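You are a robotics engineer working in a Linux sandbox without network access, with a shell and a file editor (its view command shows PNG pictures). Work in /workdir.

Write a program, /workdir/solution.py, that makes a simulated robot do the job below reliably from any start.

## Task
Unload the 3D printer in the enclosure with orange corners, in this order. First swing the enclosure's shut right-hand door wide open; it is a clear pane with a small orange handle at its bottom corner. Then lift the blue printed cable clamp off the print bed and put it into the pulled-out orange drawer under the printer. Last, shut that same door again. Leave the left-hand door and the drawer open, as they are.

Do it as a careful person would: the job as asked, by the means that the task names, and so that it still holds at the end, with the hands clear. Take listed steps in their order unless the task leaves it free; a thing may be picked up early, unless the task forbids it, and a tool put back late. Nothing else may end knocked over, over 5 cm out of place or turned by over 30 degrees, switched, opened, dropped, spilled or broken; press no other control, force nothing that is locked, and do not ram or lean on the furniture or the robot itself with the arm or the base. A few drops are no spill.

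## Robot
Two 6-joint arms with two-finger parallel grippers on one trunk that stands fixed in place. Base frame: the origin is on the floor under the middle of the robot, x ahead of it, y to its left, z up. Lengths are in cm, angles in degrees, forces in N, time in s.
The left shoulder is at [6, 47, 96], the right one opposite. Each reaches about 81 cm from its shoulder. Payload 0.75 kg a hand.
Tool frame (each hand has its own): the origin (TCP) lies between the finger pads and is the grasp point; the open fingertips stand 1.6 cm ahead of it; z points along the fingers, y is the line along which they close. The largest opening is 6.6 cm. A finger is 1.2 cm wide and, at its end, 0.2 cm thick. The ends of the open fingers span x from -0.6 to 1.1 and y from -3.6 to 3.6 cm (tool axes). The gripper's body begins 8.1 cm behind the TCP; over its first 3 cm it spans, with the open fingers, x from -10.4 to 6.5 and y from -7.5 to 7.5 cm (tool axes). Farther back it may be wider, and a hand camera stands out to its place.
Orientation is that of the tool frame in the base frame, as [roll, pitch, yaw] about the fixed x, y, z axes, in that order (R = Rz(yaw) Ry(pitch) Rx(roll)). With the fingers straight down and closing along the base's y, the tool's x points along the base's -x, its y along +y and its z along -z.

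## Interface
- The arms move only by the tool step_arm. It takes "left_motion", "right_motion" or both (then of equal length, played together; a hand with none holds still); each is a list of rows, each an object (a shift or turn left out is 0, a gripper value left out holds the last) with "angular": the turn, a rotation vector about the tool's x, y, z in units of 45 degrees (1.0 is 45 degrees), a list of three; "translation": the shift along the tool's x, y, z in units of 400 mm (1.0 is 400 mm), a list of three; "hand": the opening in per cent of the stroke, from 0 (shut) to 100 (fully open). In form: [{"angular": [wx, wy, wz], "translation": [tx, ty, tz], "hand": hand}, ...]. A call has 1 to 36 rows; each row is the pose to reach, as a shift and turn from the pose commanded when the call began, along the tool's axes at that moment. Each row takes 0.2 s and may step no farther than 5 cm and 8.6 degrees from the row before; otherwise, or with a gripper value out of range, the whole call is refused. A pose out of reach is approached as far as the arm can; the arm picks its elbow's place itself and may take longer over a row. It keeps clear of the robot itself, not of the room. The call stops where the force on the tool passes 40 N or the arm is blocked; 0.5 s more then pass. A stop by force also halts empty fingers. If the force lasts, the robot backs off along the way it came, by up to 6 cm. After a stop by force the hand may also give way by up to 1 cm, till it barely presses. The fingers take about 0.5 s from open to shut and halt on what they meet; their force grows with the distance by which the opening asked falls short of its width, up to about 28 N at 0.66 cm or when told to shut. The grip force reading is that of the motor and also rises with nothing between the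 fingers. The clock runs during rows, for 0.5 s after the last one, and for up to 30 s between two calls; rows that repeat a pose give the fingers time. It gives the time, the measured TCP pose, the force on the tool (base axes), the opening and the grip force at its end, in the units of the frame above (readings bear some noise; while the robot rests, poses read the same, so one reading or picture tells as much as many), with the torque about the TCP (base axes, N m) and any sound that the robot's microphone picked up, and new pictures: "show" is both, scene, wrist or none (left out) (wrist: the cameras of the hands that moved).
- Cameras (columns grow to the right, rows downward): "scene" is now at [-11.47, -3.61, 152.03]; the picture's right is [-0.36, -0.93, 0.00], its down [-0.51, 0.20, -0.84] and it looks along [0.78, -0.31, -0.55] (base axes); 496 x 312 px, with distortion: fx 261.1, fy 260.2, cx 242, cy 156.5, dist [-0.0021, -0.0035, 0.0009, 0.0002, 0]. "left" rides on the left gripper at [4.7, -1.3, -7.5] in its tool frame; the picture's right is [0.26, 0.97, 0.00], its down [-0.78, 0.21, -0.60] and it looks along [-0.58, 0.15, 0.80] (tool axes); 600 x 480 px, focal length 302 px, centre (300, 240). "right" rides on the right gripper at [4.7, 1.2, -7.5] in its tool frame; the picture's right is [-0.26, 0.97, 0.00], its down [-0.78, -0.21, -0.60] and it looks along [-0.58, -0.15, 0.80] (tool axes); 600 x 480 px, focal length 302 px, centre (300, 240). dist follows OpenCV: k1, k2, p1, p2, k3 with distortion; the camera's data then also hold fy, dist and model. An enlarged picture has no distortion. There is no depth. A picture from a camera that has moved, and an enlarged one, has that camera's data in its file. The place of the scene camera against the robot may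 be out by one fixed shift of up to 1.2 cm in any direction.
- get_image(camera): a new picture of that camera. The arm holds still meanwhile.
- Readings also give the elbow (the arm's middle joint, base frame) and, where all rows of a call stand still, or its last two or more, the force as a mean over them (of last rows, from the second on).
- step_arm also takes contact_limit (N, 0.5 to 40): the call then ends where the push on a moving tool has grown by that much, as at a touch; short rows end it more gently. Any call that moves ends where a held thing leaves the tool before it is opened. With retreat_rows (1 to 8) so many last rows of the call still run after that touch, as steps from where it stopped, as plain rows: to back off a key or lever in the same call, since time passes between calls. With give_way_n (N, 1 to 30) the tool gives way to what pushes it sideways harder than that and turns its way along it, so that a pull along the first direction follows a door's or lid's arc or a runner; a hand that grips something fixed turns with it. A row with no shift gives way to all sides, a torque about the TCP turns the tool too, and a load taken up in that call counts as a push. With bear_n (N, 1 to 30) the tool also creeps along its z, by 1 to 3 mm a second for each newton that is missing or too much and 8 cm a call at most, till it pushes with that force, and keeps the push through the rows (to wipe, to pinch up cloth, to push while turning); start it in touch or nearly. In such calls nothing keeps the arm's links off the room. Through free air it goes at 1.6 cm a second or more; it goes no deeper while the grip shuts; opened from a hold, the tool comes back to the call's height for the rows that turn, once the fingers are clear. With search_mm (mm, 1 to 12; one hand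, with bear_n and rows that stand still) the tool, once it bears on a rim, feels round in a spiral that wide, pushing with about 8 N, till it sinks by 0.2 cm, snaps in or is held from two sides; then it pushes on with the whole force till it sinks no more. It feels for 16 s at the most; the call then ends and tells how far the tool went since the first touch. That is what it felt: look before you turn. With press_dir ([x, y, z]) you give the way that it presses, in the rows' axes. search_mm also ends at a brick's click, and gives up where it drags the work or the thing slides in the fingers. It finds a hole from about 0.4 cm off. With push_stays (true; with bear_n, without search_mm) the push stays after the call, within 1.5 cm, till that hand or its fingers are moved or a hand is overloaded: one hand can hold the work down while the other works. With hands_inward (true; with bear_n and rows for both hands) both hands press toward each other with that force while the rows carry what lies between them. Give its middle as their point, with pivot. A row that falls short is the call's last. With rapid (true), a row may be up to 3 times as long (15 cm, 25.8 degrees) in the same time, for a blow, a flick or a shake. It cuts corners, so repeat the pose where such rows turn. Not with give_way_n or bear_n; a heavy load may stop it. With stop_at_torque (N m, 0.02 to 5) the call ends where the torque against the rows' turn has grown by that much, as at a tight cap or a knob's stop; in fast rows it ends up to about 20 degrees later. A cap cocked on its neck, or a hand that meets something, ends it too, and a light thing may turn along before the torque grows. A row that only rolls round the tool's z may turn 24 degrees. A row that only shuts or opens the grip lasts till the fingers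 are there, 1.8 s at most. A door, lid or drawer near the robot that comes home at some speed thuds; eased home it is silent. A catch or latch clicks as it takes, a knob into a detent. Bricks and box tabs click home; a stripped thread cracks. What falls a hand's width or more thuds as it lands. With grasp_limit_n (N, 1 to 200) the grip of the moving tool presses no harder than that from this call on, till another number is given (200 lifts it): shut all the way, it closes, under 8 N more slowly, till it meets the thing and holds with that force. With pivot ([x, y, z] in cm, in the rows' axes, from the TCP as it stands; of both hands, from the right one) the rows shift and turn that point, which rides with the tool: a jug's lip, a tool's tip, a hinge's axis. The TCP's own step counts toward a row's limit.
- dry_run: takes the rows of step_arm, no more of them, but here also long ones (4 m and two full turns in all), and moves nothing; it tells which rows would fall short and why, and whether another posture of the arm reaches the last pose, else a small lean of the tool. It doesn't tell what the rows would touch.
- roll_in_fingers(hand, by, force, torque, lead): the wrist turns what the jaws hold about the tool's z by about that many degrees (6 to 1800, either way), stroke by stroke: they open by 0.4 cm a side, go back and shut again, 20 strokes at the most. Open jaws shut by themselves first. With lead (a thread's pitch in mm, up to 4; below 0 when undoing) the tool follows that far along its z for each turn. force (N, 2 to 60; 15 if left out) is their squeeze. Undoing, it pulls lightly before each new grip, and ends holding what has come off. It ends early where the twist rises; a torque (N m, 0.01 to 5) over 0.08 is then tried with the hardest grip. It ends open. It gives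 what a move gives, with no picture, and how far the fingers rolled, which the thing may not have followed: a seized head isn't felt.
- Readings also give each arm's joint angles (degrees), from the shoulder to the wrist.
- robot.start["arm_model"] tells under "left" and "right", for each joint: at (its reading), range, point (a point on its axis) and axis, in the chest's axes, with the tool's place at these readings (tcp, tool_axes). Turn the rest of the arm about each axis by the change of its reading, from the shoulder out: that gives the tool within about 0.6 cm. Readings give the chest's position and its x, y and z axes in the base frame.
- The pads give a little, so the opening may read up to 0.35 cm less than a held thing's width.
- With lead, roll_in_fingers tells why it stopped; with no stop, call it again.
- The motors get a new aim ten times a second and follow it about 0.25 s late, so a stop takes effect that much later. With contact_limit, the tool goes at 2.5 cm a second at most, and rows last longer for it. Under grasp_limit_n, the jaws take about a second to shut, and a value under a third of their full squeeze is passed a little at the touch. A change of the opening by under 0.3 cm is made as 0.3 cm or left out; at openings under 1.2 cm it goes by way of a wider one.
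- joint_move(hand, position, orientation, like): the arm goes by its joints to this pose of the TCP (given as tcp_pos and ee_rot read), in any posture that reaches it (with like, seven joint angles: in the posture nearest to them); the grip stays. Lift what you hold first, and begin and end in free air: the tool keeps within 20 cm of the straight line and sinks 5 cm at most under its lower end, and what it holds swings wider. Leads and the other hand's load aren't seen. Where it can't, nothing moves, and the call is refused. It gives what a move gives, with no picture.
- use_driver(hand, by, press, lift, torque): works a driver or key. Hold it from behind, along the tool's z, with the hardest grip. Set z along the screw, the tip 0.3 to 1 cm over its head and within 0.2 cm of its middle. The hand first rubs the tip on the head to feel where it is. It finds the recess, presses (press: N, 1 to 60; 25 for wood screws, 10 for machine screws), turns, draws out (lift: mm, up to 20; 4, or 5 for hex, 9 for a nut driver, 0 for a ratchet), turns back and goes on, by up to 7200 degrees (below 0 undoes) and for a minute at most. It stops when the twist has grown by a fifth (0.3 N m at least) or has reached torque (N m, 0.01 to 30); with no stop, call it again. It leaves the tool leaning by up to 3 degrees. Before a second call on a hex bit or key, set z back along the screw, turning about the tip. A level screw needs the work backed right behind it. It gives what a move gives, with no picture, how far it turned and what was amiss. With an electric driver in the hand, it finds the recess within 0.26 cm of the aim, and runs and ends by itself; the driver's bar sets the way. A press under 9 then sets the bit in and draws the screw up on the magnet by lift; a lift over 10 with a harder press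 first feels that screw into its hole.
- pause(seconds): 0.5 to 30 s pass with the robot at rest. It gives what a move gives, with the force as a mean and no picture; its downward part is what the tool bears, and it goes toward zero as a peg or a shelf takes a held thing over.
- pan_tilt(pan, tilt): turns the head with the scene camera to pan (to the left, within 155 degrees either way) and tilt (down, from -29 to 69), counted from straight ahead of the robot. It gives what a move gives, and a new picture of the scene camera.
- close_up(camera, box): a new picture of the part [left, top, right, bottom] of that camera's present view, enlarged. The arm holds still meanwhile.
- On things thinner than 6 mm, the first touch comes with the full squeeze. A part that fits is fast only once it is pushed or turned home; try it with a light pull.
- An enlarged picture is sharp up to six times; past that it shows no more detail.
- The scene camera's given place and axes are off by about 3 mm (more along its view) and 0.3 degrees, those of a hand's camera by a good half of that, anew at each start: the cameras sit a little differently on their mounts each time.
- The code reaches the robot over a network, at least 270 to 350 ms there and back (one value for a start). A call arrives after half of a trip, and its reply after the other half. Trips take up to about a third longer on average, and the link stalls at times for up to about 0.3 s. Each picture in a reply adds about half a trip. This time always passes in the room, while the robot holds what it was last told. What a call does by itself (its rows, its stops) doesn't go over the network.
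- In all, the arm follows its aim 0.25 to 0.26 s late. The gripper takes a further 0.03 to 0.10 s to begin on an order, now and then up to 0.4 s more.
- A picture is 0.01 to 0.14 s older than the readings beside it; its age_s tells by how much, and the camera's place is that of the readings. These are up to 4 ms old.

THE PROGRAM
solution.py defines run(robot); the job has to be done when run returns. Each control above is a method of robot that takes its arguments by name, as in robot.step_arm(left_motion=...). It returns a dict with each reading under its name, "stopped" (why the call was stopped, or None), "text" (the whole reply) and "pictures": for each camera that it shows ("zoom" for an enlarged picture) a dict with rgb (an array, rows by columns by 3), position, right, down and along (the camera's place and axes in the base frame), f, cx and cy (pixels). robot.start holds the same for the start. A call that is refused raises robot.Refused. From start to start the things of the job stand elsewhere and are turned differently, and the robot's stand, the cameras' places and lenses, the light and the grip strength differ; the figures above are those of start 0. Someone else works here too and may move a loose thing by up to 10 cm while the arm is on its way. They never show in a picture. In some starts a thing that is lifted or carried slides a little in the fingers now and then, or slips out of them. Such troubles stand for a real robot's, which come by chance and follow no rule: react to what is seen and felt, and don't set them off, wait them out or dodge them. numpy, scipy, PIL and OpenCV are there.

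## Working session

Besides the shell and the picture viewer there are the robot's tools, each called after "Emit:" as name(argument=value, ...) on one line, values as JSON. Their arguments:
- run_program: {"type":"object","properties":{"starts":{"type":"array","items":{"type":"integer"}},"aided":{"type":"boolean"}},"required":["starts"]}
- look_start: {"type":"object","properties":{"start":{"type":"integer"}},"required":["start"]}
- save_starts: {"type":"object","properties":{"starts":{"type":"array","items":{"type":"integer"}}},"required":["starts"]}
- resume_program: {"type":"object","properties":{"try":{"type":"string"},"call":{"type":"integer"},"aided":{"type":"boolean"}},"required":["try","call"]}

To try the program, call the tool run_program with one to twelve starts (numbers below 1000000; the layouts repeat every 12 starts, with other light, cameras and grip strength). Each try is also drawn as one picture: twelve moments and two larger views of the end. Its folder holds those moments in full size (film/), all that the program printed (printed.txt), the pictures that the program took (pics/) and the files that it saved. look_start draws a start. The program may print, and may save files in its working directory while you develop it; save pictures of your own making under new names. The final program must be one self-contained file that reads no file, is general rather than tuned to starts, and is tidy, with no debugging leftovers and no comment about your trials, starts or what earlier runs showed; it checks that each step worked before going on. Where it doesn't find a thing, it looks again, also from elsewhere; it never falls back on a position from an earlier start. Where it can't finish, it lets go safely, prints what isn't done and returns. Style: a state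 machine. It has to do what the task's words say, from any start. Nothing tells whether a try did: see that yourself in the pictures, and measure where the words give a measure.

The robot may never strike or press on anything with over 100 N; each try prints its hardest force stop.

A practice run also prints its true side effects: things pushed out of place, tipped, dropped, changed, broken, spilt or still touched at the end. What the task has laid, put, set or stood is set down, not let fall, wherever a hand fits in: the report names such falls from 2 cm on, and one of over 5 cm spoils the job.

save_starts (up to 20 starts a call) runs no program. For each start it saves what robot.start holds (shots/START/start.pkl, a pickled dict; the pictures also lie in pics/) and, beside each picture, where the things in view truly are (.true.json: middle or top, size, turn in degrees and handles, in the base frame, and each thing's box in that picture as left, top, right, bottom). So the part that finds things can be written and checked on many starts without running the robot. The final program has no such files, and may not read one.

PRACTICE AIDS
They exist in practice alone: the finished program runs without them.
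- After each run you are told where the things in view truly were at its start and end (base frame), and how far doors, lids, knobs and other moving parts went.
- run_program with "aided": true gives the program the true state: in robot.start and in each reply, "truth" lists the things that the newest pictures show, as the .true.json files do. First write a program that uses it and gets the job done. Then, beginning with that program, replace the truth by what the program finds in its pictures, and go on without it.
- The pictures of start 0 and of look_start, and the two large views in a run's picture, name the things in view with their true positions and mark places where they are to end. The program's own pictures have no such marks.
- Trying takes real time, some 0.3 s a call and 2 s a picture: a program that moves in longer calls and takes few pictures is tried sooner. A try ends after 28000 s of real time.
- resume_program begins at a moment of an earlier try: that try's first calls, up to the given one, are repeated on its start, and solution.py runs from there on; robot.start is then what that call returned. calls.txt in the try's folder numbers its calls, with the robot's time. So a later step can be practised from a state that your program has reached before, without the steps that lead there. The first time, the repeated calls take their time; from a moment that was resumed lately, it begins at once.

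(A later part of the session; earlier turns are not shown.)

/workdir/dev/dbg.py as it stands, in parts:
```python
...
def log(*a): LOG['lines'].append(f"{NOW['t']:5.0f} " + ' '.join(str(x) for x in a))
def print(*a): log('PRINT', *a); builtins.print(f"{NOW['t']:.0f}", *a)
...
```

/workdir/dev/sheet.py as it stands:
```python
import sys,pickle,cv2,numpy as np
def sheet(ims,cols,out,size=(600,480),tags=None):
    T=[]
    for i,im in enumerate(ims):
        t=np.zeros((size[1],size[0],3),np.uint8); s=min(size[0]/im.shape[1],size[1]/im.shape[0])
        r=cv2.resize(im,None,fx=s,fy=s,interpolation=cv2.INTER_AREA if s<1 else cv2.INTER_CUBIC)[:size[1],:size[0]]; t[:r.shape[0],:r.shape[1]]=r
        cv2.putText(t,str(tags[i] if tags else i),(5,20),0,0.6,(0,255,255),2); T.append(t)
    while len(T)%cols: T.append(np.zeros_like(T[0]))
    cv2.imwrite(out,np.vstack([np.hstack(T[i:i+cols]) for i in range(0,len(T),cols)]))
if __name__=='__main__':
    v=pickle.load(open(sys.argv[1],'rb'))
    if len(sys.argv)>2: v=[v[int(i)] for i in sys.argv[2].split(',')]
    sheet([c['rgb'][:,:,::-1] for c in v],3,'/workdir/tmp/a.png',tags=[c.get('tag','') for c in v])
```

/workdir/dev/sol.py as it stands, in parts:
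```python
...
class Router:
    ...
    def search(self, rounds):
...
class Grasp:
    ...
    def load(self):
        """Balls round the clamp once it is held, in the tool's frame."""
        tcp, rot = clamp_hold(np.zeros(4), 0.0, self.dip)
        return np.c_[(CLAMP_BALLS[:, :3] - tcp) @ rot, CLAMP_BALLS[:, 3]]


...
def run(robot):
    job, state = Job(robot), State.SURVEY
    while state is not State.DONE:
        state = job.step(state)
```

```bash
cd /workdir/dev; cat show.py dbg.py; ls ../runs/043_start303 ../runs/043_start303/pics | head -80; sed -n 40,70p ../runs/043_start303/calls.txt | cut -c1-200
```

```text
import sys,pickle,cv2,numpy as np,glob
from sheet import sheet
def load(run):
    run,_,st=str(run).partition(':')
    return pickle.load(open(glob.glob(f'/workdir/runs/{int(run):03d}_start{st or "*"}/log.pkl')[0],'rb'))
if __name__=='__main__':
    V=load(sys.argv[1])['views']; idx=range(len(V))
    if len(sys.argv)>2: idx=[int(i) for i in sys.argv[2].split(',')]
    ims=[]
    for i in idx:
        v=V[i]; im=cv2.imdecode(v['jpg'],1); im=(255*(im/255.)**.75).astype(np.uint8)
        for p in v['outline']: cv2.circle(im,tuple(np.round(p).astype(int).tolist()),0,(0,255,0),-1)
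        ims.append(im)
    n=len(ims); cols=2 if n<=4 else 3 if n<=9 else 4
    sheet(ims,cols,'/workdir/tmp/a.png',size=(600,480) if n<=6 else (450,360) if n<=9 else (400,300),tags=[f"{i} {V[i]['tag']}" for i in idx])
def view_of(v):
    import sol
    rgb=cv2.imdecode(v['jpg'],1)[:,:,::-1]
    w=sol.View(dict(rgb=rgb,f=v['focal'][0],fy=v['focal'][1],cx=v['centre'][0],cy=v['centre'][1],position=v['eye'],right=v['axes'][:,0],down=v['axes'][:,1],along=v['axes'][:,2]))
    w.covers=[sol.Solid(p,sol.HIDDEN) for p in v['covers']]
    return w
def overlay(w,solids,scenery=(),k=2,gamma=.75):
    import sol
    im=cv2.resize((255*(w.rgb[:,:,::-1]/255.)**gamma).astype(np.uint8),None,fx=k,fy=k,interpolation=cv2.INTER_CUBIC)
    if len(solids):
        for p in sol.outline(w,solids,scenery,2)[1]: cv2.circle(im,tuple(np.round((p+.5)*k-.5).astype(int).tolist()),1,(0,255,0),-1)
    return im


# ---- dev only: everything goes to log.txt / log.pkl
import pickle, time, builtins, traceback
np.set_printoptions(precision=2, suppress=True, linewidth=200)
LOG = {'moves': [], 'views': [], 'lines': []}
TRUTH = {}
NOW = {'t': 0, 'room': None}
def log(*a): LOG['lines'].append(f"{NOW['t']:5.0f} " + ' '.join(str(x) for x in a))
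def print(*a): log('PRINT', *a); builtins.print(f"{NOW['t']:.0f}", *a)
def truth():
    r, o = NOW['room'], ''
    if 'blue cable clamp' in TRUTH and r is not None:
        c = TRUTH['blue cable clamp']; piv = np.array(TRUTH['orange enclosure right door']['pivot'])
        o += f" TRUE clamp {np.array(c['centre']) - piv} yaw {c['yaw'] + 90:.0f} tilt {c['tilt']} door {TRUTH['orange enclosure right door']['now']}"
    return o
SEEN = {}
def changes():
    o = ''
    for name, t in TRUTH.items():
        if name in ('orange enclosure right door', 'blue cable clamp'): continue
        now = np.array(t['now'] if 'now' in t else t['centre'], float)
        if name in SEEN and np.abs(now - SEEN[name]).max() > (0.03 if 'now' in t else .15): o += f' MOVED {name} {SEEN[name]} -> {now}'; SEEN[name] = now
        SEEN.setdefault(name, now)
    return o
def keep(view, tag, solids=(), scenery=(), **more):
    LOG['views'].append(dict(tag=tag, jpg=cv2.imencode('.jpg', view.rgb[:, :, ::-1], [1, 95])[1], eye=view.eye, axes=view.axes, focal=view.focal, centre=view.centre, covers=[s.points for s in view.covers],
                             outline=outline(view, solids, scenery, 3)[1] if len(solids) else np.zeros((0, 2)), t=NOW['t'], **more))
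    return len(LOG['views']) - 1
class Spy:
    def __init__(s, r): s.r, s.start, s.Refused = r, r.start, r.Refused; s.take(r.start)
    def take(s, reply):
        NOW['t'] = reply.get('t', NOW['t'])
        for t in reply.get('truth', []) or []: TRUTH[t['name']] = t
        snd = [l for l in reply.get('text', '').split('\n') if 'sound' in l.lower() or 'click' in l or 'thud' in l]
        if snd: log('SOUND', snd, {k: v for k, v in reply.items() if 'sound' in k or 'hear' in k})
        if reply.get('stopped'): log('STOP', reply['stopped'])
        return reply
    def __getattr__(s, name): return lambda **k: s.take(getattr(s.r, name)(**k))
def wrap(owner, name, after):
    old = getattr(owner, name) if not isinstance(owner, dict) else owner[name]
    def new(*a, **k):
        t = time.process_time(); r = old(*a, **k); NOW['cpu'] = round(time.process_time() - t, 1); after(r, *a, **k); return r
    if isinstance(owner, dict): owner[name] = new
    else: setattr(owner, name, new)
_drive = Arm.drive
def drive(self, path, pace, touching=False, push=None):
    q0 = self.reading; NOW['room'] = self.room
    try: _drive(self, path, pace, touching, push)
    finally:
        self.force = np.array(self.reply[self.hand + '_wrist_force'])
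        LOG['moves'].append(dict(hand=self.hand, q0=q0, q=self.reading, cmd=inverse(*self.command), rising=self.rising.copy(), goal=path[-1] - self.offsets, touching=touching, F=self.force, t=self.reply['t'], stopped=self.reply['stopped'], path=path[::4], offsets=self.offsets))
        p, R = self.pose(self.q); g = self.pose(path[-1])[0]
        log(f"  {self.hand[0]} p={p} miss={p - g} e={self.q[2]:.0f} up={self.rising[1]} trim={self.trim} F={self.force.round(0)} w={self.width} {'T' if touching else ''}{'' if push is None else round(float(np.linalg.norm(push)), 1)}" + changes())
Arm.drive = drive
wrap(Arm, 'grip', lambda r, s, o: log('  grip', round(o, 1), '->', s.width, changes()))
wrap(Fit, '__init__', lambda r, s, view, solids, pivot, spread, scenery=(), search=True: log('  fit', keep(view.moved(*s.inverse()), 'fit', solids, scenery), s.motion, s.support, round(s.share, 2)))
wrap(globals(), 'best_setting', lambda r, view, model, settings, scenery, slack=4: log('  setting', keep(view, 'set', model(r) if r is not None else [], scenery), r if r is None else round(r, 2)))
wrap(globals(), 'clamp_sightings', lambda r, view, room: log('  sightings', keep(view, 'search'), r))
wrap(globals(), 'refine_clamp', lambda r, view, pose, spread, search: log('  clamp', pose, '->', r, 'overlap %.2f -> %.2f' % (clamp_overlap(view, pose), clamp_overlap(view, r)), truth()))
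wrap(globals(), 'route', lambda r, arm, a, b, o: log('  route', len(r), 'len %.0f' % travel(np.array(r[1:]), np.array(r[:-1])).sum(), 'gap %.1f' % arm.clearance(densify(r), o).min(), 'cpu', NOW['cpu']))
wrap(globals(), 'best_swing', lambda r, *a: log('  swing', r.arm.hand, r.settings.tolist(), round(r.score, 2), 'cpu', NOW['cpu']))
wrap(Calibration, 'add', lambda r, s, arm, view, fit: log('  calib' + ('' if r else ' REJECTED'), 'site', s.room.site, 'off', arm.offsets, 'mount', arm.mount, 'chi', round(float((s.misses(s.values) ** 2).sum()), 1)))
wrap(Station, 'measure_door', lambda r, s: log('  door', round(s.room.door, 1), truth()))
wrap(Grasp, '__init__', lambda r, s, arm, clamp: log('  grasp', arm.hand, 'score %.1f skew %d dip %d' % (s.score, s.skew, s.dip)))
wrap(Placement, '__init__', lambda r, s, *a: log('  place', s.spot, 'dip %d tilt %d' % (s.dip, s.tilt), 'cpu', NOW['cpu']))
_step = Job.step
def step(self, state):
    if state is not State.CHOOSE_STEP: log('==', state.name, truth())
    return _step(self, state)
Job.step = step
_run = run
def run(robot):
    try: _run(Spy(robot))
    except BaseException:
        log(traceback.format_exc()); raise
    finally:
        pickle.dump(LOG, open('log.pkl', 'wb')); open('log.txt', 'w').write('\n'.join(LOG['lines']) + '\n')
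wrap(Rake, '__init__', lambda r, s, arm, clamp: log('  rake', arm.hand, 'score %.1f end %.1f' % (s.score, s.end), s.goal, s.rot[:, 2]))
def _stays(r, a, b):
    m = np.array([a.mask[BLUE], b.mask[BLUE]]); log('  seat', keep(a, 'seat'), keep(b, 'seat'), 'iou %.2f area %.0f %.0f' % (m.min(0).sum() / m.max(0).sum(), m[0].sum(), m[1].sum()), truth())
wrap(globals(), 'clamp_stays', _stays)
../runs/043_start303:
calls.txt
film
film.png
log.pkl
log.txt
pics
printed.txt
solution.py

../runs/043_start303/pics:
000_left.json
000_left.png
000_right.json
000_right.png
000_scene.json
000_scene.png
001_scene.json
001_scene.png
002_zoom.json
002_zoom.png
006_zoom.json
006_zoom.png
007_zoom.json
007_zoom.png
008_zoom.json
008_zoom.png
009_zoom.json
009_zoom.png
012_right.json
012_right.png
016_right.json
016_right.png
018_right.json
018_right.png
035_zoom.json
035_zoom.png
050_zoom.json
050_zoom.png
051_zoom.json
051_zoom.png
052_zoom.json
052_zoom.png
053_zoom.json
053_zoom.png
057_right.json
057_right.png
059_right.json
059_right.png
063_right.json
063_right.png
065_right.json
065_right.png
069_zoom.json
069_zoom.png
072_zoom.json
072_zoom.png
073_zoom.json
073_zoom.png
074_zoom.json
074_zoom.png
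086_zoom.json
086_zoom.png
100_zoom.json
100_zoom.png
40 106.7 s close_up
41 107.3 s close_up
42 119.3 s step_arm
43 121.2 s step_arm
44 121.6 s get_image
45 123.6 s step_arm
46 124.0 s get_image
47 126.0 s step_arm
48 127.9 s step_arm
49 128.2 s get_image
50 130.9 s step_arm
51 131.3 s get_image
52 134.3 s step_arm
53 136.0 s step_arm
54 136.4 s close_up
55 143.7 s step_arm
56 144.1 s close_up
57 145.3 s close_up
58 145.9 s close_up
59 148.6 s step_arm
60 156.3 s step_arm
61 160.5 s step_arm
62 162.1 s step_arm
63 170.2 s step_arm
64 175.2 s step_arm
65 176.8 s step_arm
66 179.5 s step_arm
67 179.8 s close_up
68 182.7 s step_arm
69 191.0 s step_arm
70 193.0 s step_arm
```

```bash
cd /workdir/dev; python show.py 43:303 22,23,24,29; grep -n "place\|grasp" ../runs/043_start303/log.txt
```

```text
63:  105   grasp left score -inf skew -48 dip 20
64:  105   grasp right score 0.8 skew -28 dip 50
65:  105   place [-6.3  15.75 -9.9  64.  ] dip 68 tilt 18 cpu 2.8
```

View /workdir/tmp/a.png

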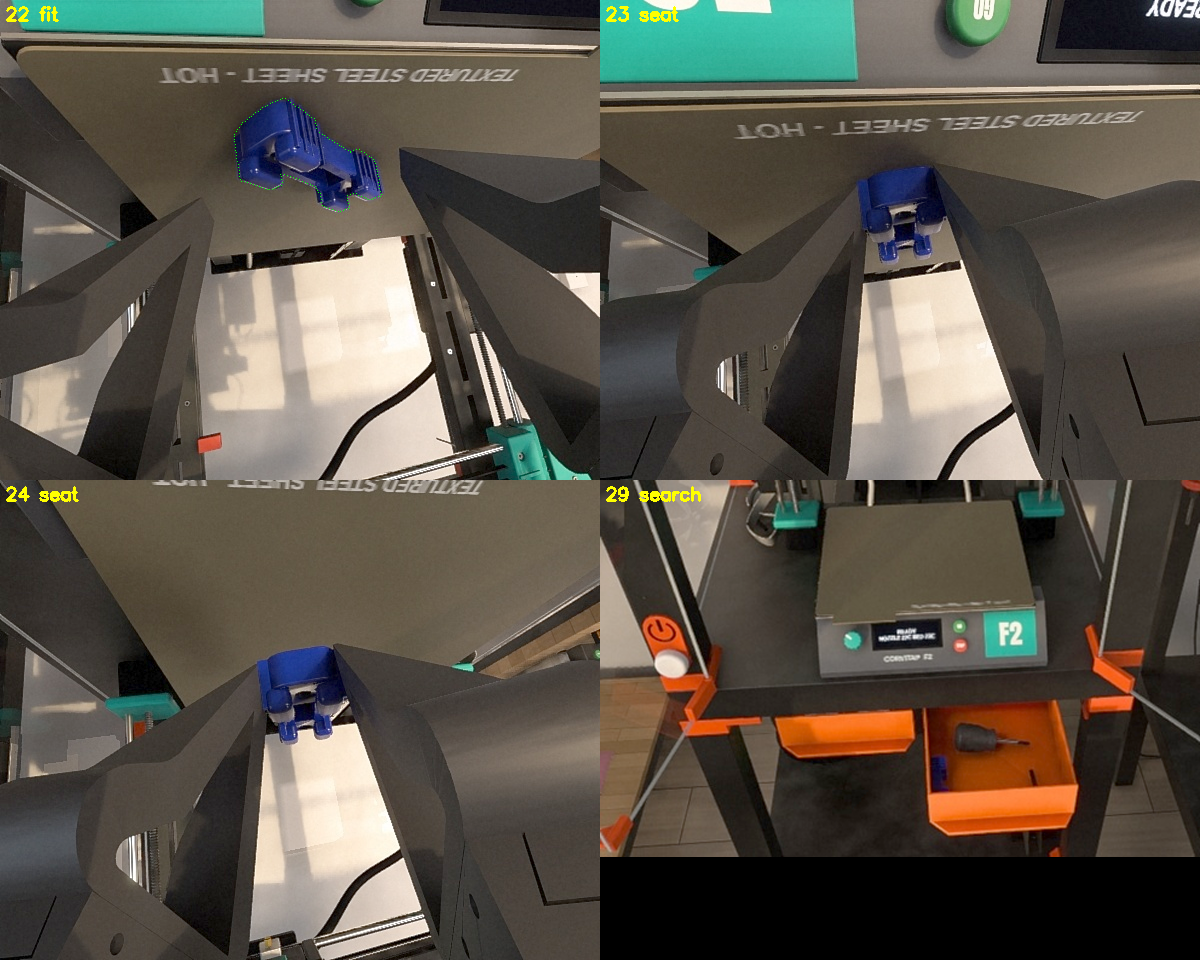

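```bash
cd /workdir; cat dev/grips.py; python - <<'E'
import glob,re
for f in sorted(glob.glob('runs/0*/log.txt')):
    L=open(f).read().split('\n'); run=f.split('/')[1]
    if int(run[:3])<20: continue
    st=None; g=None; out=[]
    for i,l in enumerate(L):
        m=re.search(r'== (\w+)',l)
        if m: st=m.group(1)
        if 'grasp' in l and '-inf' not in l: g=(g+' | ' if g and 'grasp' in L[i-1] else '')+l.split('grasp')[1].strip()
        if st=='PICK_CLAMP' and re.search(r'grip 0 ->',l): out.append(f"[{g}] w={l.split('->')[1].split()[0]}")
        if st in('STOW_CLAMP','LIFT_CLAMP') and ('left the tool' in l and 'STOP' in l): out.append('LOST')
        if 'slipped out' in l: out.append('SLIP')
    if any(o in('LOST','SLIP') for o in out): print(run,' '.join(out))
E
```

```text
import glob,re,sys,numpy as np
num=lambda s:[float(x) for x in re.findall(r'-?\d+\.?\d*',s)]
rows=[]
for f in sorted(sum((glob.glob(f'../runs/{p}/log.txt') for p in sys.argv[1:]),[])):
    L=open(f).read().split('\n')
    for i,l in enumerate(L):
        if '== STOW_CLAMP' not in l or 'TRUE' not in l: continue
        j=max(k for k in range(i) if '== PICK_CLAMP' in L[k]); seg=L[j:i]
        try:
            g=max((x for x in seg if ' grasp ' in x and 'inf' not in x),key=lambda x:num(x.split('score')[1])[0]); skew,dip=num(g.split('skew')[1])[:2]
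            c=[x for x in seg if '  clamp [' in x][-1]; est=num(c.split('->')[1])[:4]; y0=num(c.split('yaw')[1])[0]; y1,t1=num(l.split('yaw')[1])[:2]
            w=[num(x.split('->')[1])[0] for x in seg if 'grip 0 ' in x]; T=[x for x in seg if x.rstrip().endswith(' T')][-1]; m=num(T.split('miss=')[1])[:3]; Fz=num(T.split('F=')[1])[2]
            tilt=num([x for x in seg if ' place ' in x][0].split('tilt')[1])[0]
            P=next((x for x in L[i:i+16] if ' T' in x and 'p=' in x),None); pm=num(P.split('miss=')[1])[2] if P else np.nan
        except Exception as e: continue
        rows.append((abs(skew),f"{f[8:-8]:13s} {g.split()[2][0]} skew {skew:4.0f} dip {dip:3.0f} w {w} yawerr {(y1-y0-skew+90)%180-90:4.0f} tilt {t1:2.0f} zest {est[2]:.2f} zmiss {m[2]:5.2f} Fz {Fz:3.0f} | ptilt {tilt:2.0f} pmiss {pm:.2f}"))
for r in sorted(rows): print(r[1])
023_start31 [left score 6.3 gap 1.8 skew 52 dip 56 [-2.9  0.   0.8] 0.1] w=1.48 LOST
030_start211 [left score 0.4 gap 1.8 skew 44 dip 50] w=2.75 LOST
035_start293 [left score 0.3 skew 32 dip 32 | right score -0.8 skew 48 dip 20] w=2.42 LOST
043_start303 [right score 0.8 skew -28 dip 50] w=2.48 LOST
```

```bash
cd /workdir/dev; cat p1.py
```

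```text
"""Unload the 3D printer: open the right door, put the clamp into the drawer, shut the door.

Lengths are in cm and angles in degrees. All planning is done in the enclosure's frame: its
origin is at the foot of the right door's hinge, x points into the enclosure, y to the left, z up.
"""
import collections
import contextlib
import copy
import enum
import itertools

import cv2
import numpy as np
from scipy.ndimage import map_coordinates
from scipy.optimize import least_squares
from scipy.spatial import ConvexHull
from scipy.spatial.distance import cdist
from scipy.spatial.transform import Rotation


# ------------------------------------------------------------------------------------ geometry

def vec(*values):
    return np.array(values, float)


def turn(axis, degrees):
    """Rotation matrices about the x (0), y (1) or z (2) axis."""
    angle = np.radians(np.asarray(degrees, float))
    i, j = (axis + 1) % 3, (axis + 2) % 3
    rot = np.zeros(angle.shape + (3, 3))
    rot[..., axis, axis] = 1
    rot[..., i, i] = rot[..., j, j] = np.cos(angle)
    rot[..., j, i] = np.sin(angle)
    rot[..., i, j] = -np.sin(angle)
    return rot


def apply(rot, v):
    return (rot @ np.asarray(v, float)[..., None])[..., 0]


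def rotvec(rot):
    return Rotation.from_matrix(rot).as_rotvec(degrees=True)


def from_rotvec(v):
    return Rotation.from_rotvec(v, degrees=True).as_matrix()


def aim(heading, dip, roll=0.0):
    """Tool axes with the fingers along this heading, dipped below the level and rolled."""
    return turn(2, heading) @ turn(1, 90 + np.asarray(dip, float)) @ turn(2, roll)


def grid(*axes):
    """One flat array per axis, which together hold every combination."""
    return np.array(list(itertools.product(*axes)), float).T


def corners(x0, x1, y0, y1, z0, z1):
    return grid((x0, x1), (y0, y1), (z0, z1)).T


def beads(start, end, count):
    return np.linspace(start, end, count, axis=-2)


# ------------------------------------------------------------------------ the room and the arms

TABLE_HEIGHT = 93.0
BED_Z = 6.5
DRAWER_FLOOR_Z = -9.9
DRAWER_Y = (4.0, 20.6)
DOOR_WIDTH = 21.8
LEFT_HINGE = vec(0, 44.2, 0)

FIXED_BOXES = (
    (0.5, 55.6, -5.5, 49.7, -5.0, 0.0),         # table top
    (0.5, 55.6, -5.5, 49.7, 43.2, 62.0),        # roof and what stands on it
    (0.5, 5.7, -5.5, 0.0, -93.0, 43.2),         # right post
    (0.5, 5.7, 44.2, 49.7, -93.0, 43.2),        # left post
    (-1.0, 0.5, 45.7, 49.0, 3.0, 11.0),         # power button
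    (5.0, 55.6, -5.0, -2.0, 0.0, 43.2),         # right pane
    (5.0, 55.6, 46.2, 49.2, 0.0, 43.2),         # left pane
    (1.6, 6.0, 5.3, 32.2, 0.0, 3.5),            # printer's panel, with its keys and dial
    (2.4, 6.0, 5.3, 32.2, 0.0, 5.1),
    (4.7, 30.0, 5.3, 32.2, 0.0, BED_Z),         # print bed and its tab
    (2.6, 5.0, 21.5, 29.5, 6.2, BED_Z),
    (22.5, 31.0, 8.5, 15.0, 26.5, 43.0),        # print head
    (27.0, 37.0, -2.0, 44.0, 27.5, 43.0),       # gantry
    (28.5, 39.0, 0.0, 7.5, 0.0, 43.0),          # right column
    (28.5, 39.0, 31.5, 44.0, 0.0, 43.0),        # left column
    (-1.8, 1.0, 21.8, 38.5, -10.2, -5.4),       # shut drawer
    (4.0, 60.0, -84.0, -27.5, -93.0, 62.0),     # the black enclosure and the room its door takes
    (-6.0, 4.0, -34.0, -30.6, 3.5, 57.0),
    (-17.4, -6.0, -32.0, -28.9, 3.5, 57.0))
DOOR_BOXES = np.array([(-0.3, 0.3, -0.5, DOOR_WIDTH, 0.3, 43.2),        # pane
                       (-2.9, 0.3, 18.6, DOOR_WIDTH, 0.3, 1.7)])        # handle
TRUNK_BOXES = ((-20.0, 18.5, -62.0, 62.0, 0.0, 84.0), (-24.0, -7.0, -9.0, 9.0, 84.0, 160.0))
ARM_FOOT = (-12.0, 9.7, -9.4, 9.4, -96.0, -5.2)      # seen from the shoulder

UPPER_ARM, FOREARM, HAND = vec(5.955, 0, 30), 30.0, 19.97
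LONGEST_SPAN = 60.2                                 # from the shoulder to the wrist
JOINT_LEVERS = vec(1.1, 1.1, 0.8, 0.3, 0.35, 0.2)   # how far a degree moves the hand
FULL_OPENING = 6.6
FINGERTIP = 1.6
FINGER_BALLS = np.array([  # x, y beyond the pad, z, radius
    (0.25, 0.1, 1.2, 0.5), (0.2, 0.4, -0.2, 0.8), (0.1, 0.8, -2.0, 1.2), (0.0, 1.4, -4.2, 1.7),
    (0.0, 2.1, -6.5, 2.1)])
HAND_BALLS = np.array(  # the rail, the bracket, the wrist
    [(0, y, -8.6, r) for y, r in ((-5.6, 2.4), (-2.8, 2.8), (0, 3.0), (2.8, 2.8), (5.6, 2.4))]
    + [(-8.2, 0, -10.6, 2.9), (-4.8, 0, -12.0, 2.3), (0, 0, -13.0, 3.0), (0, 0, -16.5, 3.2)])
CAMERA_BALL = vec(5.3, 1.35, -8.3, 1.4)
FOREARM_RADII = vec(3.6, 3.4, 3.3, 3.3, 3.3, 3.5, 3.8, 4.2, 4.6, 5.0, 5.3)
UPPER_ARM_RADII = np.full(8, 5.3)
NO_BALLS = np.zeros((0, 4))


def box_distance(points, boxes):
    """Signed distance of each point from the nearest of the axis-aligned boxes."""
    boxes = np.asarray(boxes, np.float32).reshape(-1, 3, 2)
    points = np.moveaxis(points, -1, 0).astype(np.float32, order="C")
    best = np.full(points.shape[1:], np.inf, np.float32)
    for box in boxes:
        x, y, z = (np.maximum(low - p, p - high) for (low, high), p in zip(box, points))
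        outside = np.sqrt(np.maximum(x, 0) ** 2 + np.maximum(y, 0) ** 2 + np.maximum(z, 0) ** 2)
        best = np.minimum(best, outside + np.minimum(np.maximum(np.maximum(x, y), z), 0))
    return best


def ball_distance(points, balls):
    """Signed distance of each point from the nearest of the balls (x, y, z, radius)."""
    if not len(balls) or not points.size:
        return np.full(points.shape[:-1], np.inf)
    apart = cdist(points.reshape(-1, 3), balls[:, :3]) - balls[:, 3]
    return apart.min(1).reshape(points.shape[:-1])


class Room:
    """What is known of the enclosure and of the things in it."""

    def __init__(self, site):
        self.site = np.array(site, float)   # the enclosure's x, y, z and yaw in the base frame
        self.door = 0.0
        self.left_door = 100.0              # until they are measured: standing open,
        self.drawer_front = -16.0           # and as far out as it goes
        self.drawer_contents = NO_BALLS
        self.clamp_balls = NO_BALLS

    def from_base(self, points):
        return (points - self.site[:3]) @ turn(2, self.site[3])

    def to_base(self, points):
        return points @ turn(2, self.site[3]).T + self.site[:3]

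    def drawer_walls(self):
        front, (right, left) = self.drawer_front, DRAWER_Y
        return [(x0, x1, y0, y1, -10.3, -5.5) for x0, x1, y0, y1 in (
            (front, front + 0.3, right, left), (front, 1, right, right + 0.3),
            (front, 1, left - 0.3, left))]

    def distance(self, points):
        """Distance from everything but the right door and the clamp."""
        floor = (self.drawer_front - 2, 1, *DRAWER_Y, -10.3, DRAWER_FLOOR_Z)
        mirrored = ((points - LEFT_HINGE) * vec(1, -1, 1)) @ turn(2, self.left_door)
        return np.min([box_distance(points, [*FIXED_BOXES, *self.drawer_walls(), floor]),
                       box_distance(mirrored, DOOR_BOXES) - 0.7,
                       ball_distance(points, self.drawer_contents)], axis=0)

    def shelter(self, points):
        """How far points lie inside the space low over the table and the drawer."""
        return -box_distance(points, [(0.0, 50, -2, 46, -5, 17),
                                      (self.drawer_front + 1, 8, 4.0, 20.6, -15, 17)])


def links(q):
    """Elbow and wrist, seen from the shoulder, and the tool's axes at joint angles q."""
    upper = turn(2, q[..., 0]) @ turn(1, q[..., 1])
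    fore = upper @ turn(1, q[..., 2])
    elbow = upper @ UPPER_ARM
    tool = fore @ turn(2, q[..., 3]) @ turn(1, q[..., 4]) @ turn(2, q[..., 5])
    return elbow, elbow + FOREARM * fore[..., 2], tool


def forward(q):
    """The TCP, seen from the shoulder, and the tool's axes at joint angles q."""
    _, wrist, rot = links(np.asarray(q, float))
    return wrist + HAND * rot[..., 2], rot


def inverse(tcp, rot):
    """Joint angles for tool poses that are given from the shoulder."""
    w = tcp - HAND * rot[..., 2]
    upper, kink = np.linalg.norm(UPPER_ARM), np.arctan2(UPPER_ARM[0], UPPER_ARM[2])
    cosine = ((w ** 2).sum(-1) - upper ** 2 - FOREARM ** 2) / (2 * upper * FOREARM)
    bend = np.arccos(np.clip(cosine, -1, 1))
    lift = (np.arctan2(np.hypot(w[..., 0], w[..., 1]), w[..., 2])
            - np.arctan2(FOREARM * np.sin(bend), upper + FOREARM * np.cos(bend)))
    waist = np.arctan2(w[..., 1], w[..., 0])
    m = turn(1, -np.degrees(lift + bend)) @ turn(2, -np.degrees(waist)) @ rot
    return np.degrees(np.stack([
        waist, lift - kink, bend + kink, np.arctan2(m[..., 1, 2], m[..., 0, 2]),
        np.arccos(np.clip(m[..., 2, 2], -1, 1)), np.arctan2(m[..., 2, 1], -m[..., 2, 0])], -1))


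class ArmModel:
    """An arm's poses and clearances in the enclosure's frame, in true joint angles."""

    def __init__(self, room, shoulder, limits):
        self.room, self.shoulder = room, shoulder
        self.low, self.high = limits[:, 0] + 8, limits[:, 1] - 8
        self.low[0], self.high[0] = -105, 105
        self.low[4] = 14            # the wrist stays bent one way, off its singular posture
        self.low[2] = 22            # the elbow is never quite straight
        self.offsets = np.zeros(6)  # true joint angles less their readings
        self.shyness = 0.5          # how far it stays from where the robot stops it to spare itself
        self.load = NO_BALLS        # what the hand holds, in the tool's frame
        self.other_arm = NO_BALLS   # the idle arm, in the base frame
        self.doubt = 0.0            # grows while a step keeps failing
        self.random = np.random.default_rng(0)

    def waver(self, scores):
        """The scores of plans, blurred by doubt so that one that fails is not repeated for ever."""
        return scores + self.random.normal(0, self.doubt, len(scores))

    def pose(self, q):
        tcp, rot = forward(q)
        return self.room.from_base(self.shoulder + tcp), turn(2, -self.room.site[3]) @ rot

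    def solve(self, tcp, rot):
        """Joint angles for tool poses; NaN where a pose is out of reach."""
        q = inverse(self.room.to_base(tcp) - self.shoulder, turn(2, self.room.site[3]) @ rot)
        return np.where(((q < self.low) | (q > self.high)).any(-1, keepdims=True), np.nan, q)

    def balls(self, q, opening):
        """Balls round the fingers, the load, the hand, the forearm and the upper arm, in order.

        Gives their centres in the base frame, and their radii.
        """
        elbow, wrist, rot = links(q)
        finger = FINGER_BALLS + vec(0, opening / 2, 0, 0)
        camera = CAMERA_BALL * vec(1, -np.sign(self.shoulder[1]), 1, 1)
        tool = np.r_[finger, finger * vec(1, -1, 1, 1), self.load, HAND_BALLS, [camera]]
        centres = np.concatenate([
            wrist[:, None] + (tool[:, :3] + vec(0, 0, HAND)) @ rot.transpose(0, 2, 1),
            beads(wrist, elbow, len(FOREARM_RADII)),
            beads(elbow * 7 / 8, elbow * 0, len(UPPER_ARM_RADII))], 1)
        return centres + self.shoulder, np.r_[tool[:, 3], FOREARM_RADII, UPPER_ARM_RADII]

    def clearance(self, q, opening, door=None, working=False):
        """Least gap to the surroundings for each posture; -inf for one that is out of reach.

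        The fingers of a working hand are meant to be at the door or the clamp, and may come
        closer to other things than the rest of the arm.
        """
        shape = q.shape[:-1]
        door = np.broadcast_to(self.room.door if door is None else door, shape).ravel()
        q = q.reshape(-1, 6)
        result = np.full(len(q), -np.inf)
        valid = ~np.isnan(q[:, 0])
        centres, radii = self.balls(q[valid], opening)
        points = self.room.from_base(centres)
        gap = np.minimum(self.room.distance(points), ball_distance(centres, self.other_arm) - 2)
        work_gap = np.minimum(box_distance(points @ turn(2, door[valid]), DOOR_BOXES),
                              ball_distance(points, self.room.clamp_balls))
        fingers = 2 * len(FINGER_BALLS)
        if working:
            work_gap[:, :fingers] = np.inf
            gap[:, :fingers] += np.tile(vec(1.5, 1.3, 1.2, 0.8, 0.4), 2)
            gap[:, fingers:fingers + len(self.load)] = np.inf
        elif len(self.load):    # what is carried stays where it could be taken up again if it fell
            middle = points[:, fingers:fingers + len(self.load)].mean(1)
            gap[:, 0] = np.minimum(gap[:, 0], self.room.shelter(middle) + 2)
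        result[valid] = np.minimum((np.minimum(gap, work_gap) - radii).min(1),
                                   2 * (self.own_gap(q[valid], opening) - self.shyness))
        return result.reshape(shape)

    def own_gap(self, q, opening):
        """Least gap to the robot itself, as it reckons it, or to the wrist's singular place."""
        centres, radii = self.balls(q - self.offsets, opening)
        count = len(radii) - len(FOREARM_RADII) - len(UPPER_ARM_RADII)
        tool, upper = centres[:, :count], centres[:, -len(UPPER_ARM_RADII):]
        squares = ((tool ** 2).sum(-1)[..., None] + (upper ** 2).sum(-1)[:, None]
                   - 2 * tool @ upper.transpose(0, 2, 1))
        own = np.minimum(np.sqrt(np.abs(squares.min(-1))) - 6.0,
                         box_distance(tool - self.shoulder, ARM_FOOT))
        outward = ((centres[:, count] - self.shoulder) * turn(2, q[:, 0])[..., 0]).sum(-1)
        return np.min([(own - radii[:count]).min(1), (outward - 5) / 2,
                       (box_distance(centres, TRUNK_BOXES) - radii).min(1)], axis=0)
```

```bash
cd /workdir; python - <<'E'
import glob,re
rows=[]
for f in sorted(glob.glob('runs/0*/log.txt')):
    L=open(f).read().split('\n'); run=f.split('/')[1]
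    if int(run[:3])<24 or 36<=int(run[:3])<=42: continue
    st=None; g=[]; w=None; cur=None
    for i,l in enumerate(L):
        m=re.search(r'== (\w+)',l)
        if m:
            st=m.group(1)
            if st=='PICK_CLAMP': g=[]; cur=None
            if st in('LIFT_CLAMP','STOW_CLAMP') and cur is None and g:
                b=max(g); cur=[w,run,b[1],b[2],b[3],'',[]]; rows.append(cur)
        if ' grasp ' in l and 'inf' not in l:
            g.append((float(l.split('score')[1].split()[0]),l.split()[2][0],int(l.split('skew')[1].split()[0]),int(l.split('dip')[1].split()[0])))
        if st=='PICK_CLAMP' and re.search(r'grip 0 ->',l): w=float(l.split('->')[1].split()[0])
        if cur and st in('STOW_CLAMP','LIFT_CLAMP'):
            if 'left the tool' in l and 'STOP' in l: cur[5]+=' LOST'
            if 'seat' in l: cur[5]+=' iou'+l.split('iou')[1].split()[0]
            m=re.search(r' w=([\d.]+)',l)
            if m and (not cur[6] or cur[6][-1]!=float(m.group(1))): cur[6].append(float(m.group(1)))
for r in sorted(rows): print(*r)
E
```

```text
1.79 025_start36 l 0 40  [1.79, 2.79]
2.24 031_start224 r 48 40  [2.24, 3.23]
2.26 024_start32 r 48 40  [2.26, 3.25]
2.27 029_start176 r 48 40  [2.24, 3.23]
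2.29 034_start281 l 32 30  [2.29, 3.09]
2.34 031_start236 r 48 40  [2.31, 3.31]
2.37 030_start145 l 0 56  [2.37, 3.36]
2.37 035_start286 l 0 56  [2.37, 3.18]
2.37 043_start294 r 0 34  iou0.96 [2.37, 3.18]
2.37 043_start302 l 24 24  iou0.35 [2.37, 6.59]
2.38 029_start170 l 24 28  [2.38, 2.37, 3.38]
2.38 030_start210 r 0 34  [2.38, 3.37]
2.38 030_start214 l 0 56  [2.38, 3.39]
2.38 030_start215 r 20 38  [2.38, 2.36, 3.36]
2.38 031_start212 r 28 40  [2.38, 3.36]
2.38 033_start265 l 0 56  [2.38, 3.19]
2.38 033_start268 l 0 72  [2.38, 3.2]
2.38 033_start269 l 32 30  [2.38, 2.36, 3.16]
2.38 034_start273 l 0 54  [2.38, 3.2]
2.38 035_start283 l 16 52  [2.38, 3.18]
2.38 035_start284 r 16 40  [2.38, 3.2]
2.38 035_start285 l 0 56  [2.38, 3.2]
2.38 035_start289 l 0 46  [2.38, 3.2]
2.38 035_start290 l 24 22  [2.38, 3.18]
2.38 043_start298 l 0 56  iou0.95 [2.38, 3.19]
2.38 043_start301 l 0 48  iou0.92 [2.38, 3.17]
2.38 043_start305 l 32 32  iou0.81 [2.38, 3.16]
2.39 024_start29 l 28 30  [2.39, 3.38]
2.39 029_start189 l 0 56  [2.39, 3.38]
2.39 031_start218 l 24 28  [2.39, 2.37, 3.37]
2.39 032_start248 r 0 56  [2.39, 2.37, 3.17]
2.39 033_start261 l 0 56  [2.39, 3.2]
2.39 034_start272 r 0 40  [2.39, 3.19]
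2.39 043_start300 r 0 32  iou0.89 [2.39, 3.19]
2.4 030_start206 l 16 20  [2.4, 2.38, 3.38]
2.4 030_start208 l 4 70  [2.4, 3.38]
2.4 030_start209 l 32 34  [2.4, 2.38, 3.38]
2.4 032_start211 l 16 56  [2.38, 3.19]
2.4 033_start267 r -24 50  [2.4, 3.2]
2.4 033_start270 r 0 36  [2.4, 3.2]
2.4 034_start274 l 0 56  [2.37, 3.17]
2.4 034_start278 l 24 22  [2.4, 2.38, 3.18]
2.4 035_start282 r 0 34  [2.4, 3.19]
2.4 043_start296 r 24 40  iou0.94 [2.4, 3.2]
2.4 043_start297 l 0 46  iou0.95 [2.4, 3.2]
2.4 043_start304 l 0 72  iou0.82 [2.4, 3.19]
2.41 025_start38 l 28 26  [2.41, 3.42]
2.41 029_start117 l 0 50  [2.41, 3.39]
2.41 029_start124 l 0 56  [2.41, 2.38, 3.38]
2.41 029_start134 l 24 28  [2.41, 3.4]
2.41 030_start216 l 0 24  [2.39, 3.4]
2.41 032_start221 l 32 24  [2.41, 2.39, 2.38, 3.19]
2.41 032_start247 l 0 44  [2.41, 2.38, 3.19]
2.41 033_start221 r 32 28  [2.41, 2.38, 3.19]
2.41 033_start263 r 4 40  [2.38, 3.19]
2.41 033_start264 r 24 28  [2.41, 3.18]
2.41 034_start276 l 12 28  [2.41, 3.18]
2.41 035_start292 l 0 72  [2.39, 3.21]
2.41 043_start299 r 4 42  iou0.96 [2.41, 3.18]
2.41 043_start302 l 4 20  iou0.47 [2.41, 2.37, 3.18]
2.42 025_start44 r 16 44  [2.39, 3.4]
2.42 029_start103 l 44 54  [2.42, 3.39]
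2.42 030_start205 l 0 46  [2.42, 2.39, 3.41]
2.42 030_start207 r -24 50  [2.4, 2.42, 3.41]
2.42 031_start211 l -16 40  [2.4, 2.38, 3.39]
2.42 031_start223 l 48 56  [2.42, 3.43]
2.42 032_start260 r 20 40  [2.42, 2.39, 3.2]
2.42 035_start293 l 32 32  LOST [0.0]
2.43 031_start228 l 4 40  [2.43, 2.4, 3.39]
2.43 033_start262 l 0 56  [2.43, 2.39, 3.19]
2.43 035_start287 r 16 40  [2.4, 3.18]
2.43 035_start288 l 8 40  [2.4, 3.21]
2.43 035_start291 r -28 52  [2.42, 2.39, 3.19]
2.43 043_start295 l 28 56  iou0.95 [2.43, 3.23]
2.44 034_start264 l 8 40  [2.44, 2.41, 3.22]
2.45 032_start259 l 12 54  [2.43, 3.23]
2.45 034_start275 r 8 42  [2.45, 2.41, 3.2]
2.48 033_start266 l 24 24  [2.4, 3.19]
2.48 043_start303 r -28 50  iou0.93 LOST [2.48, 0.0]
2.5 031_start235 l 44 56  [2.5, 3.49]
2.5 033_start271 l 24 56  [2.47, 3.26]
2.75 030_start211 l 44 50  LOST [0.0]
2.76 030_start212 r 48 40  [2.74, 2.38, 3.38]
```

```bash
cd /workdir/dev; cat > s2.py <<'E'
import sys,glob,pickle,cv2,numpy as np
from sheet import sheet
ims=[];tags=[]
for f in sorted(sum((glob.glob(f'../runs/{p}/log.pkl') for p in sys.argv[1:]),[])):
    V=[v for v in pickle.load(open(f,'rb'))['views'] if v['tag']=='seat']
    for v in V[1::2]:
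        im=cv2.imdecode(v['jpg'],1); im=(255*(im/255.)**.7).astype(np.uint8)
        ims.append(cv2.resize(im[110:310,180:420],None,fx=1.25,fy=1.25,interpolation=cv2.INTER_CUBIC)); tags.append(f.split('start')[1][:-8])
sheet(ims,4,'/workdir/tmp/a.png',size=(300,250),tags=tags)
E
python s2.py '043*'; grep -B8 -A3 "grip 0 ->" ../runs/043_start303/log.txt | sed -n 14,40p | cut -c1-200
```

```text
  121   fit 20 [-0.07  0.63  0.12 -0.   -0.    0.44] 54 0.69
  121   clamp [ 9.48 14.93  6.5  48.03] -> [ 9.41 15.57  6.62 48.47] overlap 0.58 -> 0.87 
  124   r p=[ 6.92 13.85 10.68] miss=[ 0.02 -0.03 -0.09] e=45 up=1 trim=[-0.03 -0.02  0.14] F=[0. 0. 6.] w=6.59 
  124   fit 21 [ 0.08  0.23 -0.06  0.09 -0.06  0.13] 47 0.85
  124   calib site [ 49.75 -19.31  92.8    0.28] off [-0.42 -0.23 -0.1   3.1  -1.2   1.36] mount [-0.08  0.06 -0.04 -0.09  0.07  0.07] chi 12.3
  124   fit 22 [ 0.01 -0.28  0.1   0.   -0.    0.18] 54 0.64
  124   clamp [ 9.41 15.57  6.62 48.47] -> [ 9.42 15.28  6.73 48.65] overlap 0.74 -> 0.84 
  126   r p=[ 7.61 13.92  8.74] miss=[0.03 0.08 0.08] e=46 up=1 trim=[-0.03 -0.02  0.14] F=[1. 4. 6.] w=6.59 T
  128   grip 0 -> 2.48 
  128 == LIFT_CLAMP 
  131   r p=[ 6.79 13.73 13.59] miss=[-0.06  0.17  0.02] e=35 up=1 trim=[ 0.03 -0.19  0.14] F=[-13. -12.  -4.] w=2.48 
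  131   seat 23 24 iou 0.93 area 4960 4798 
```

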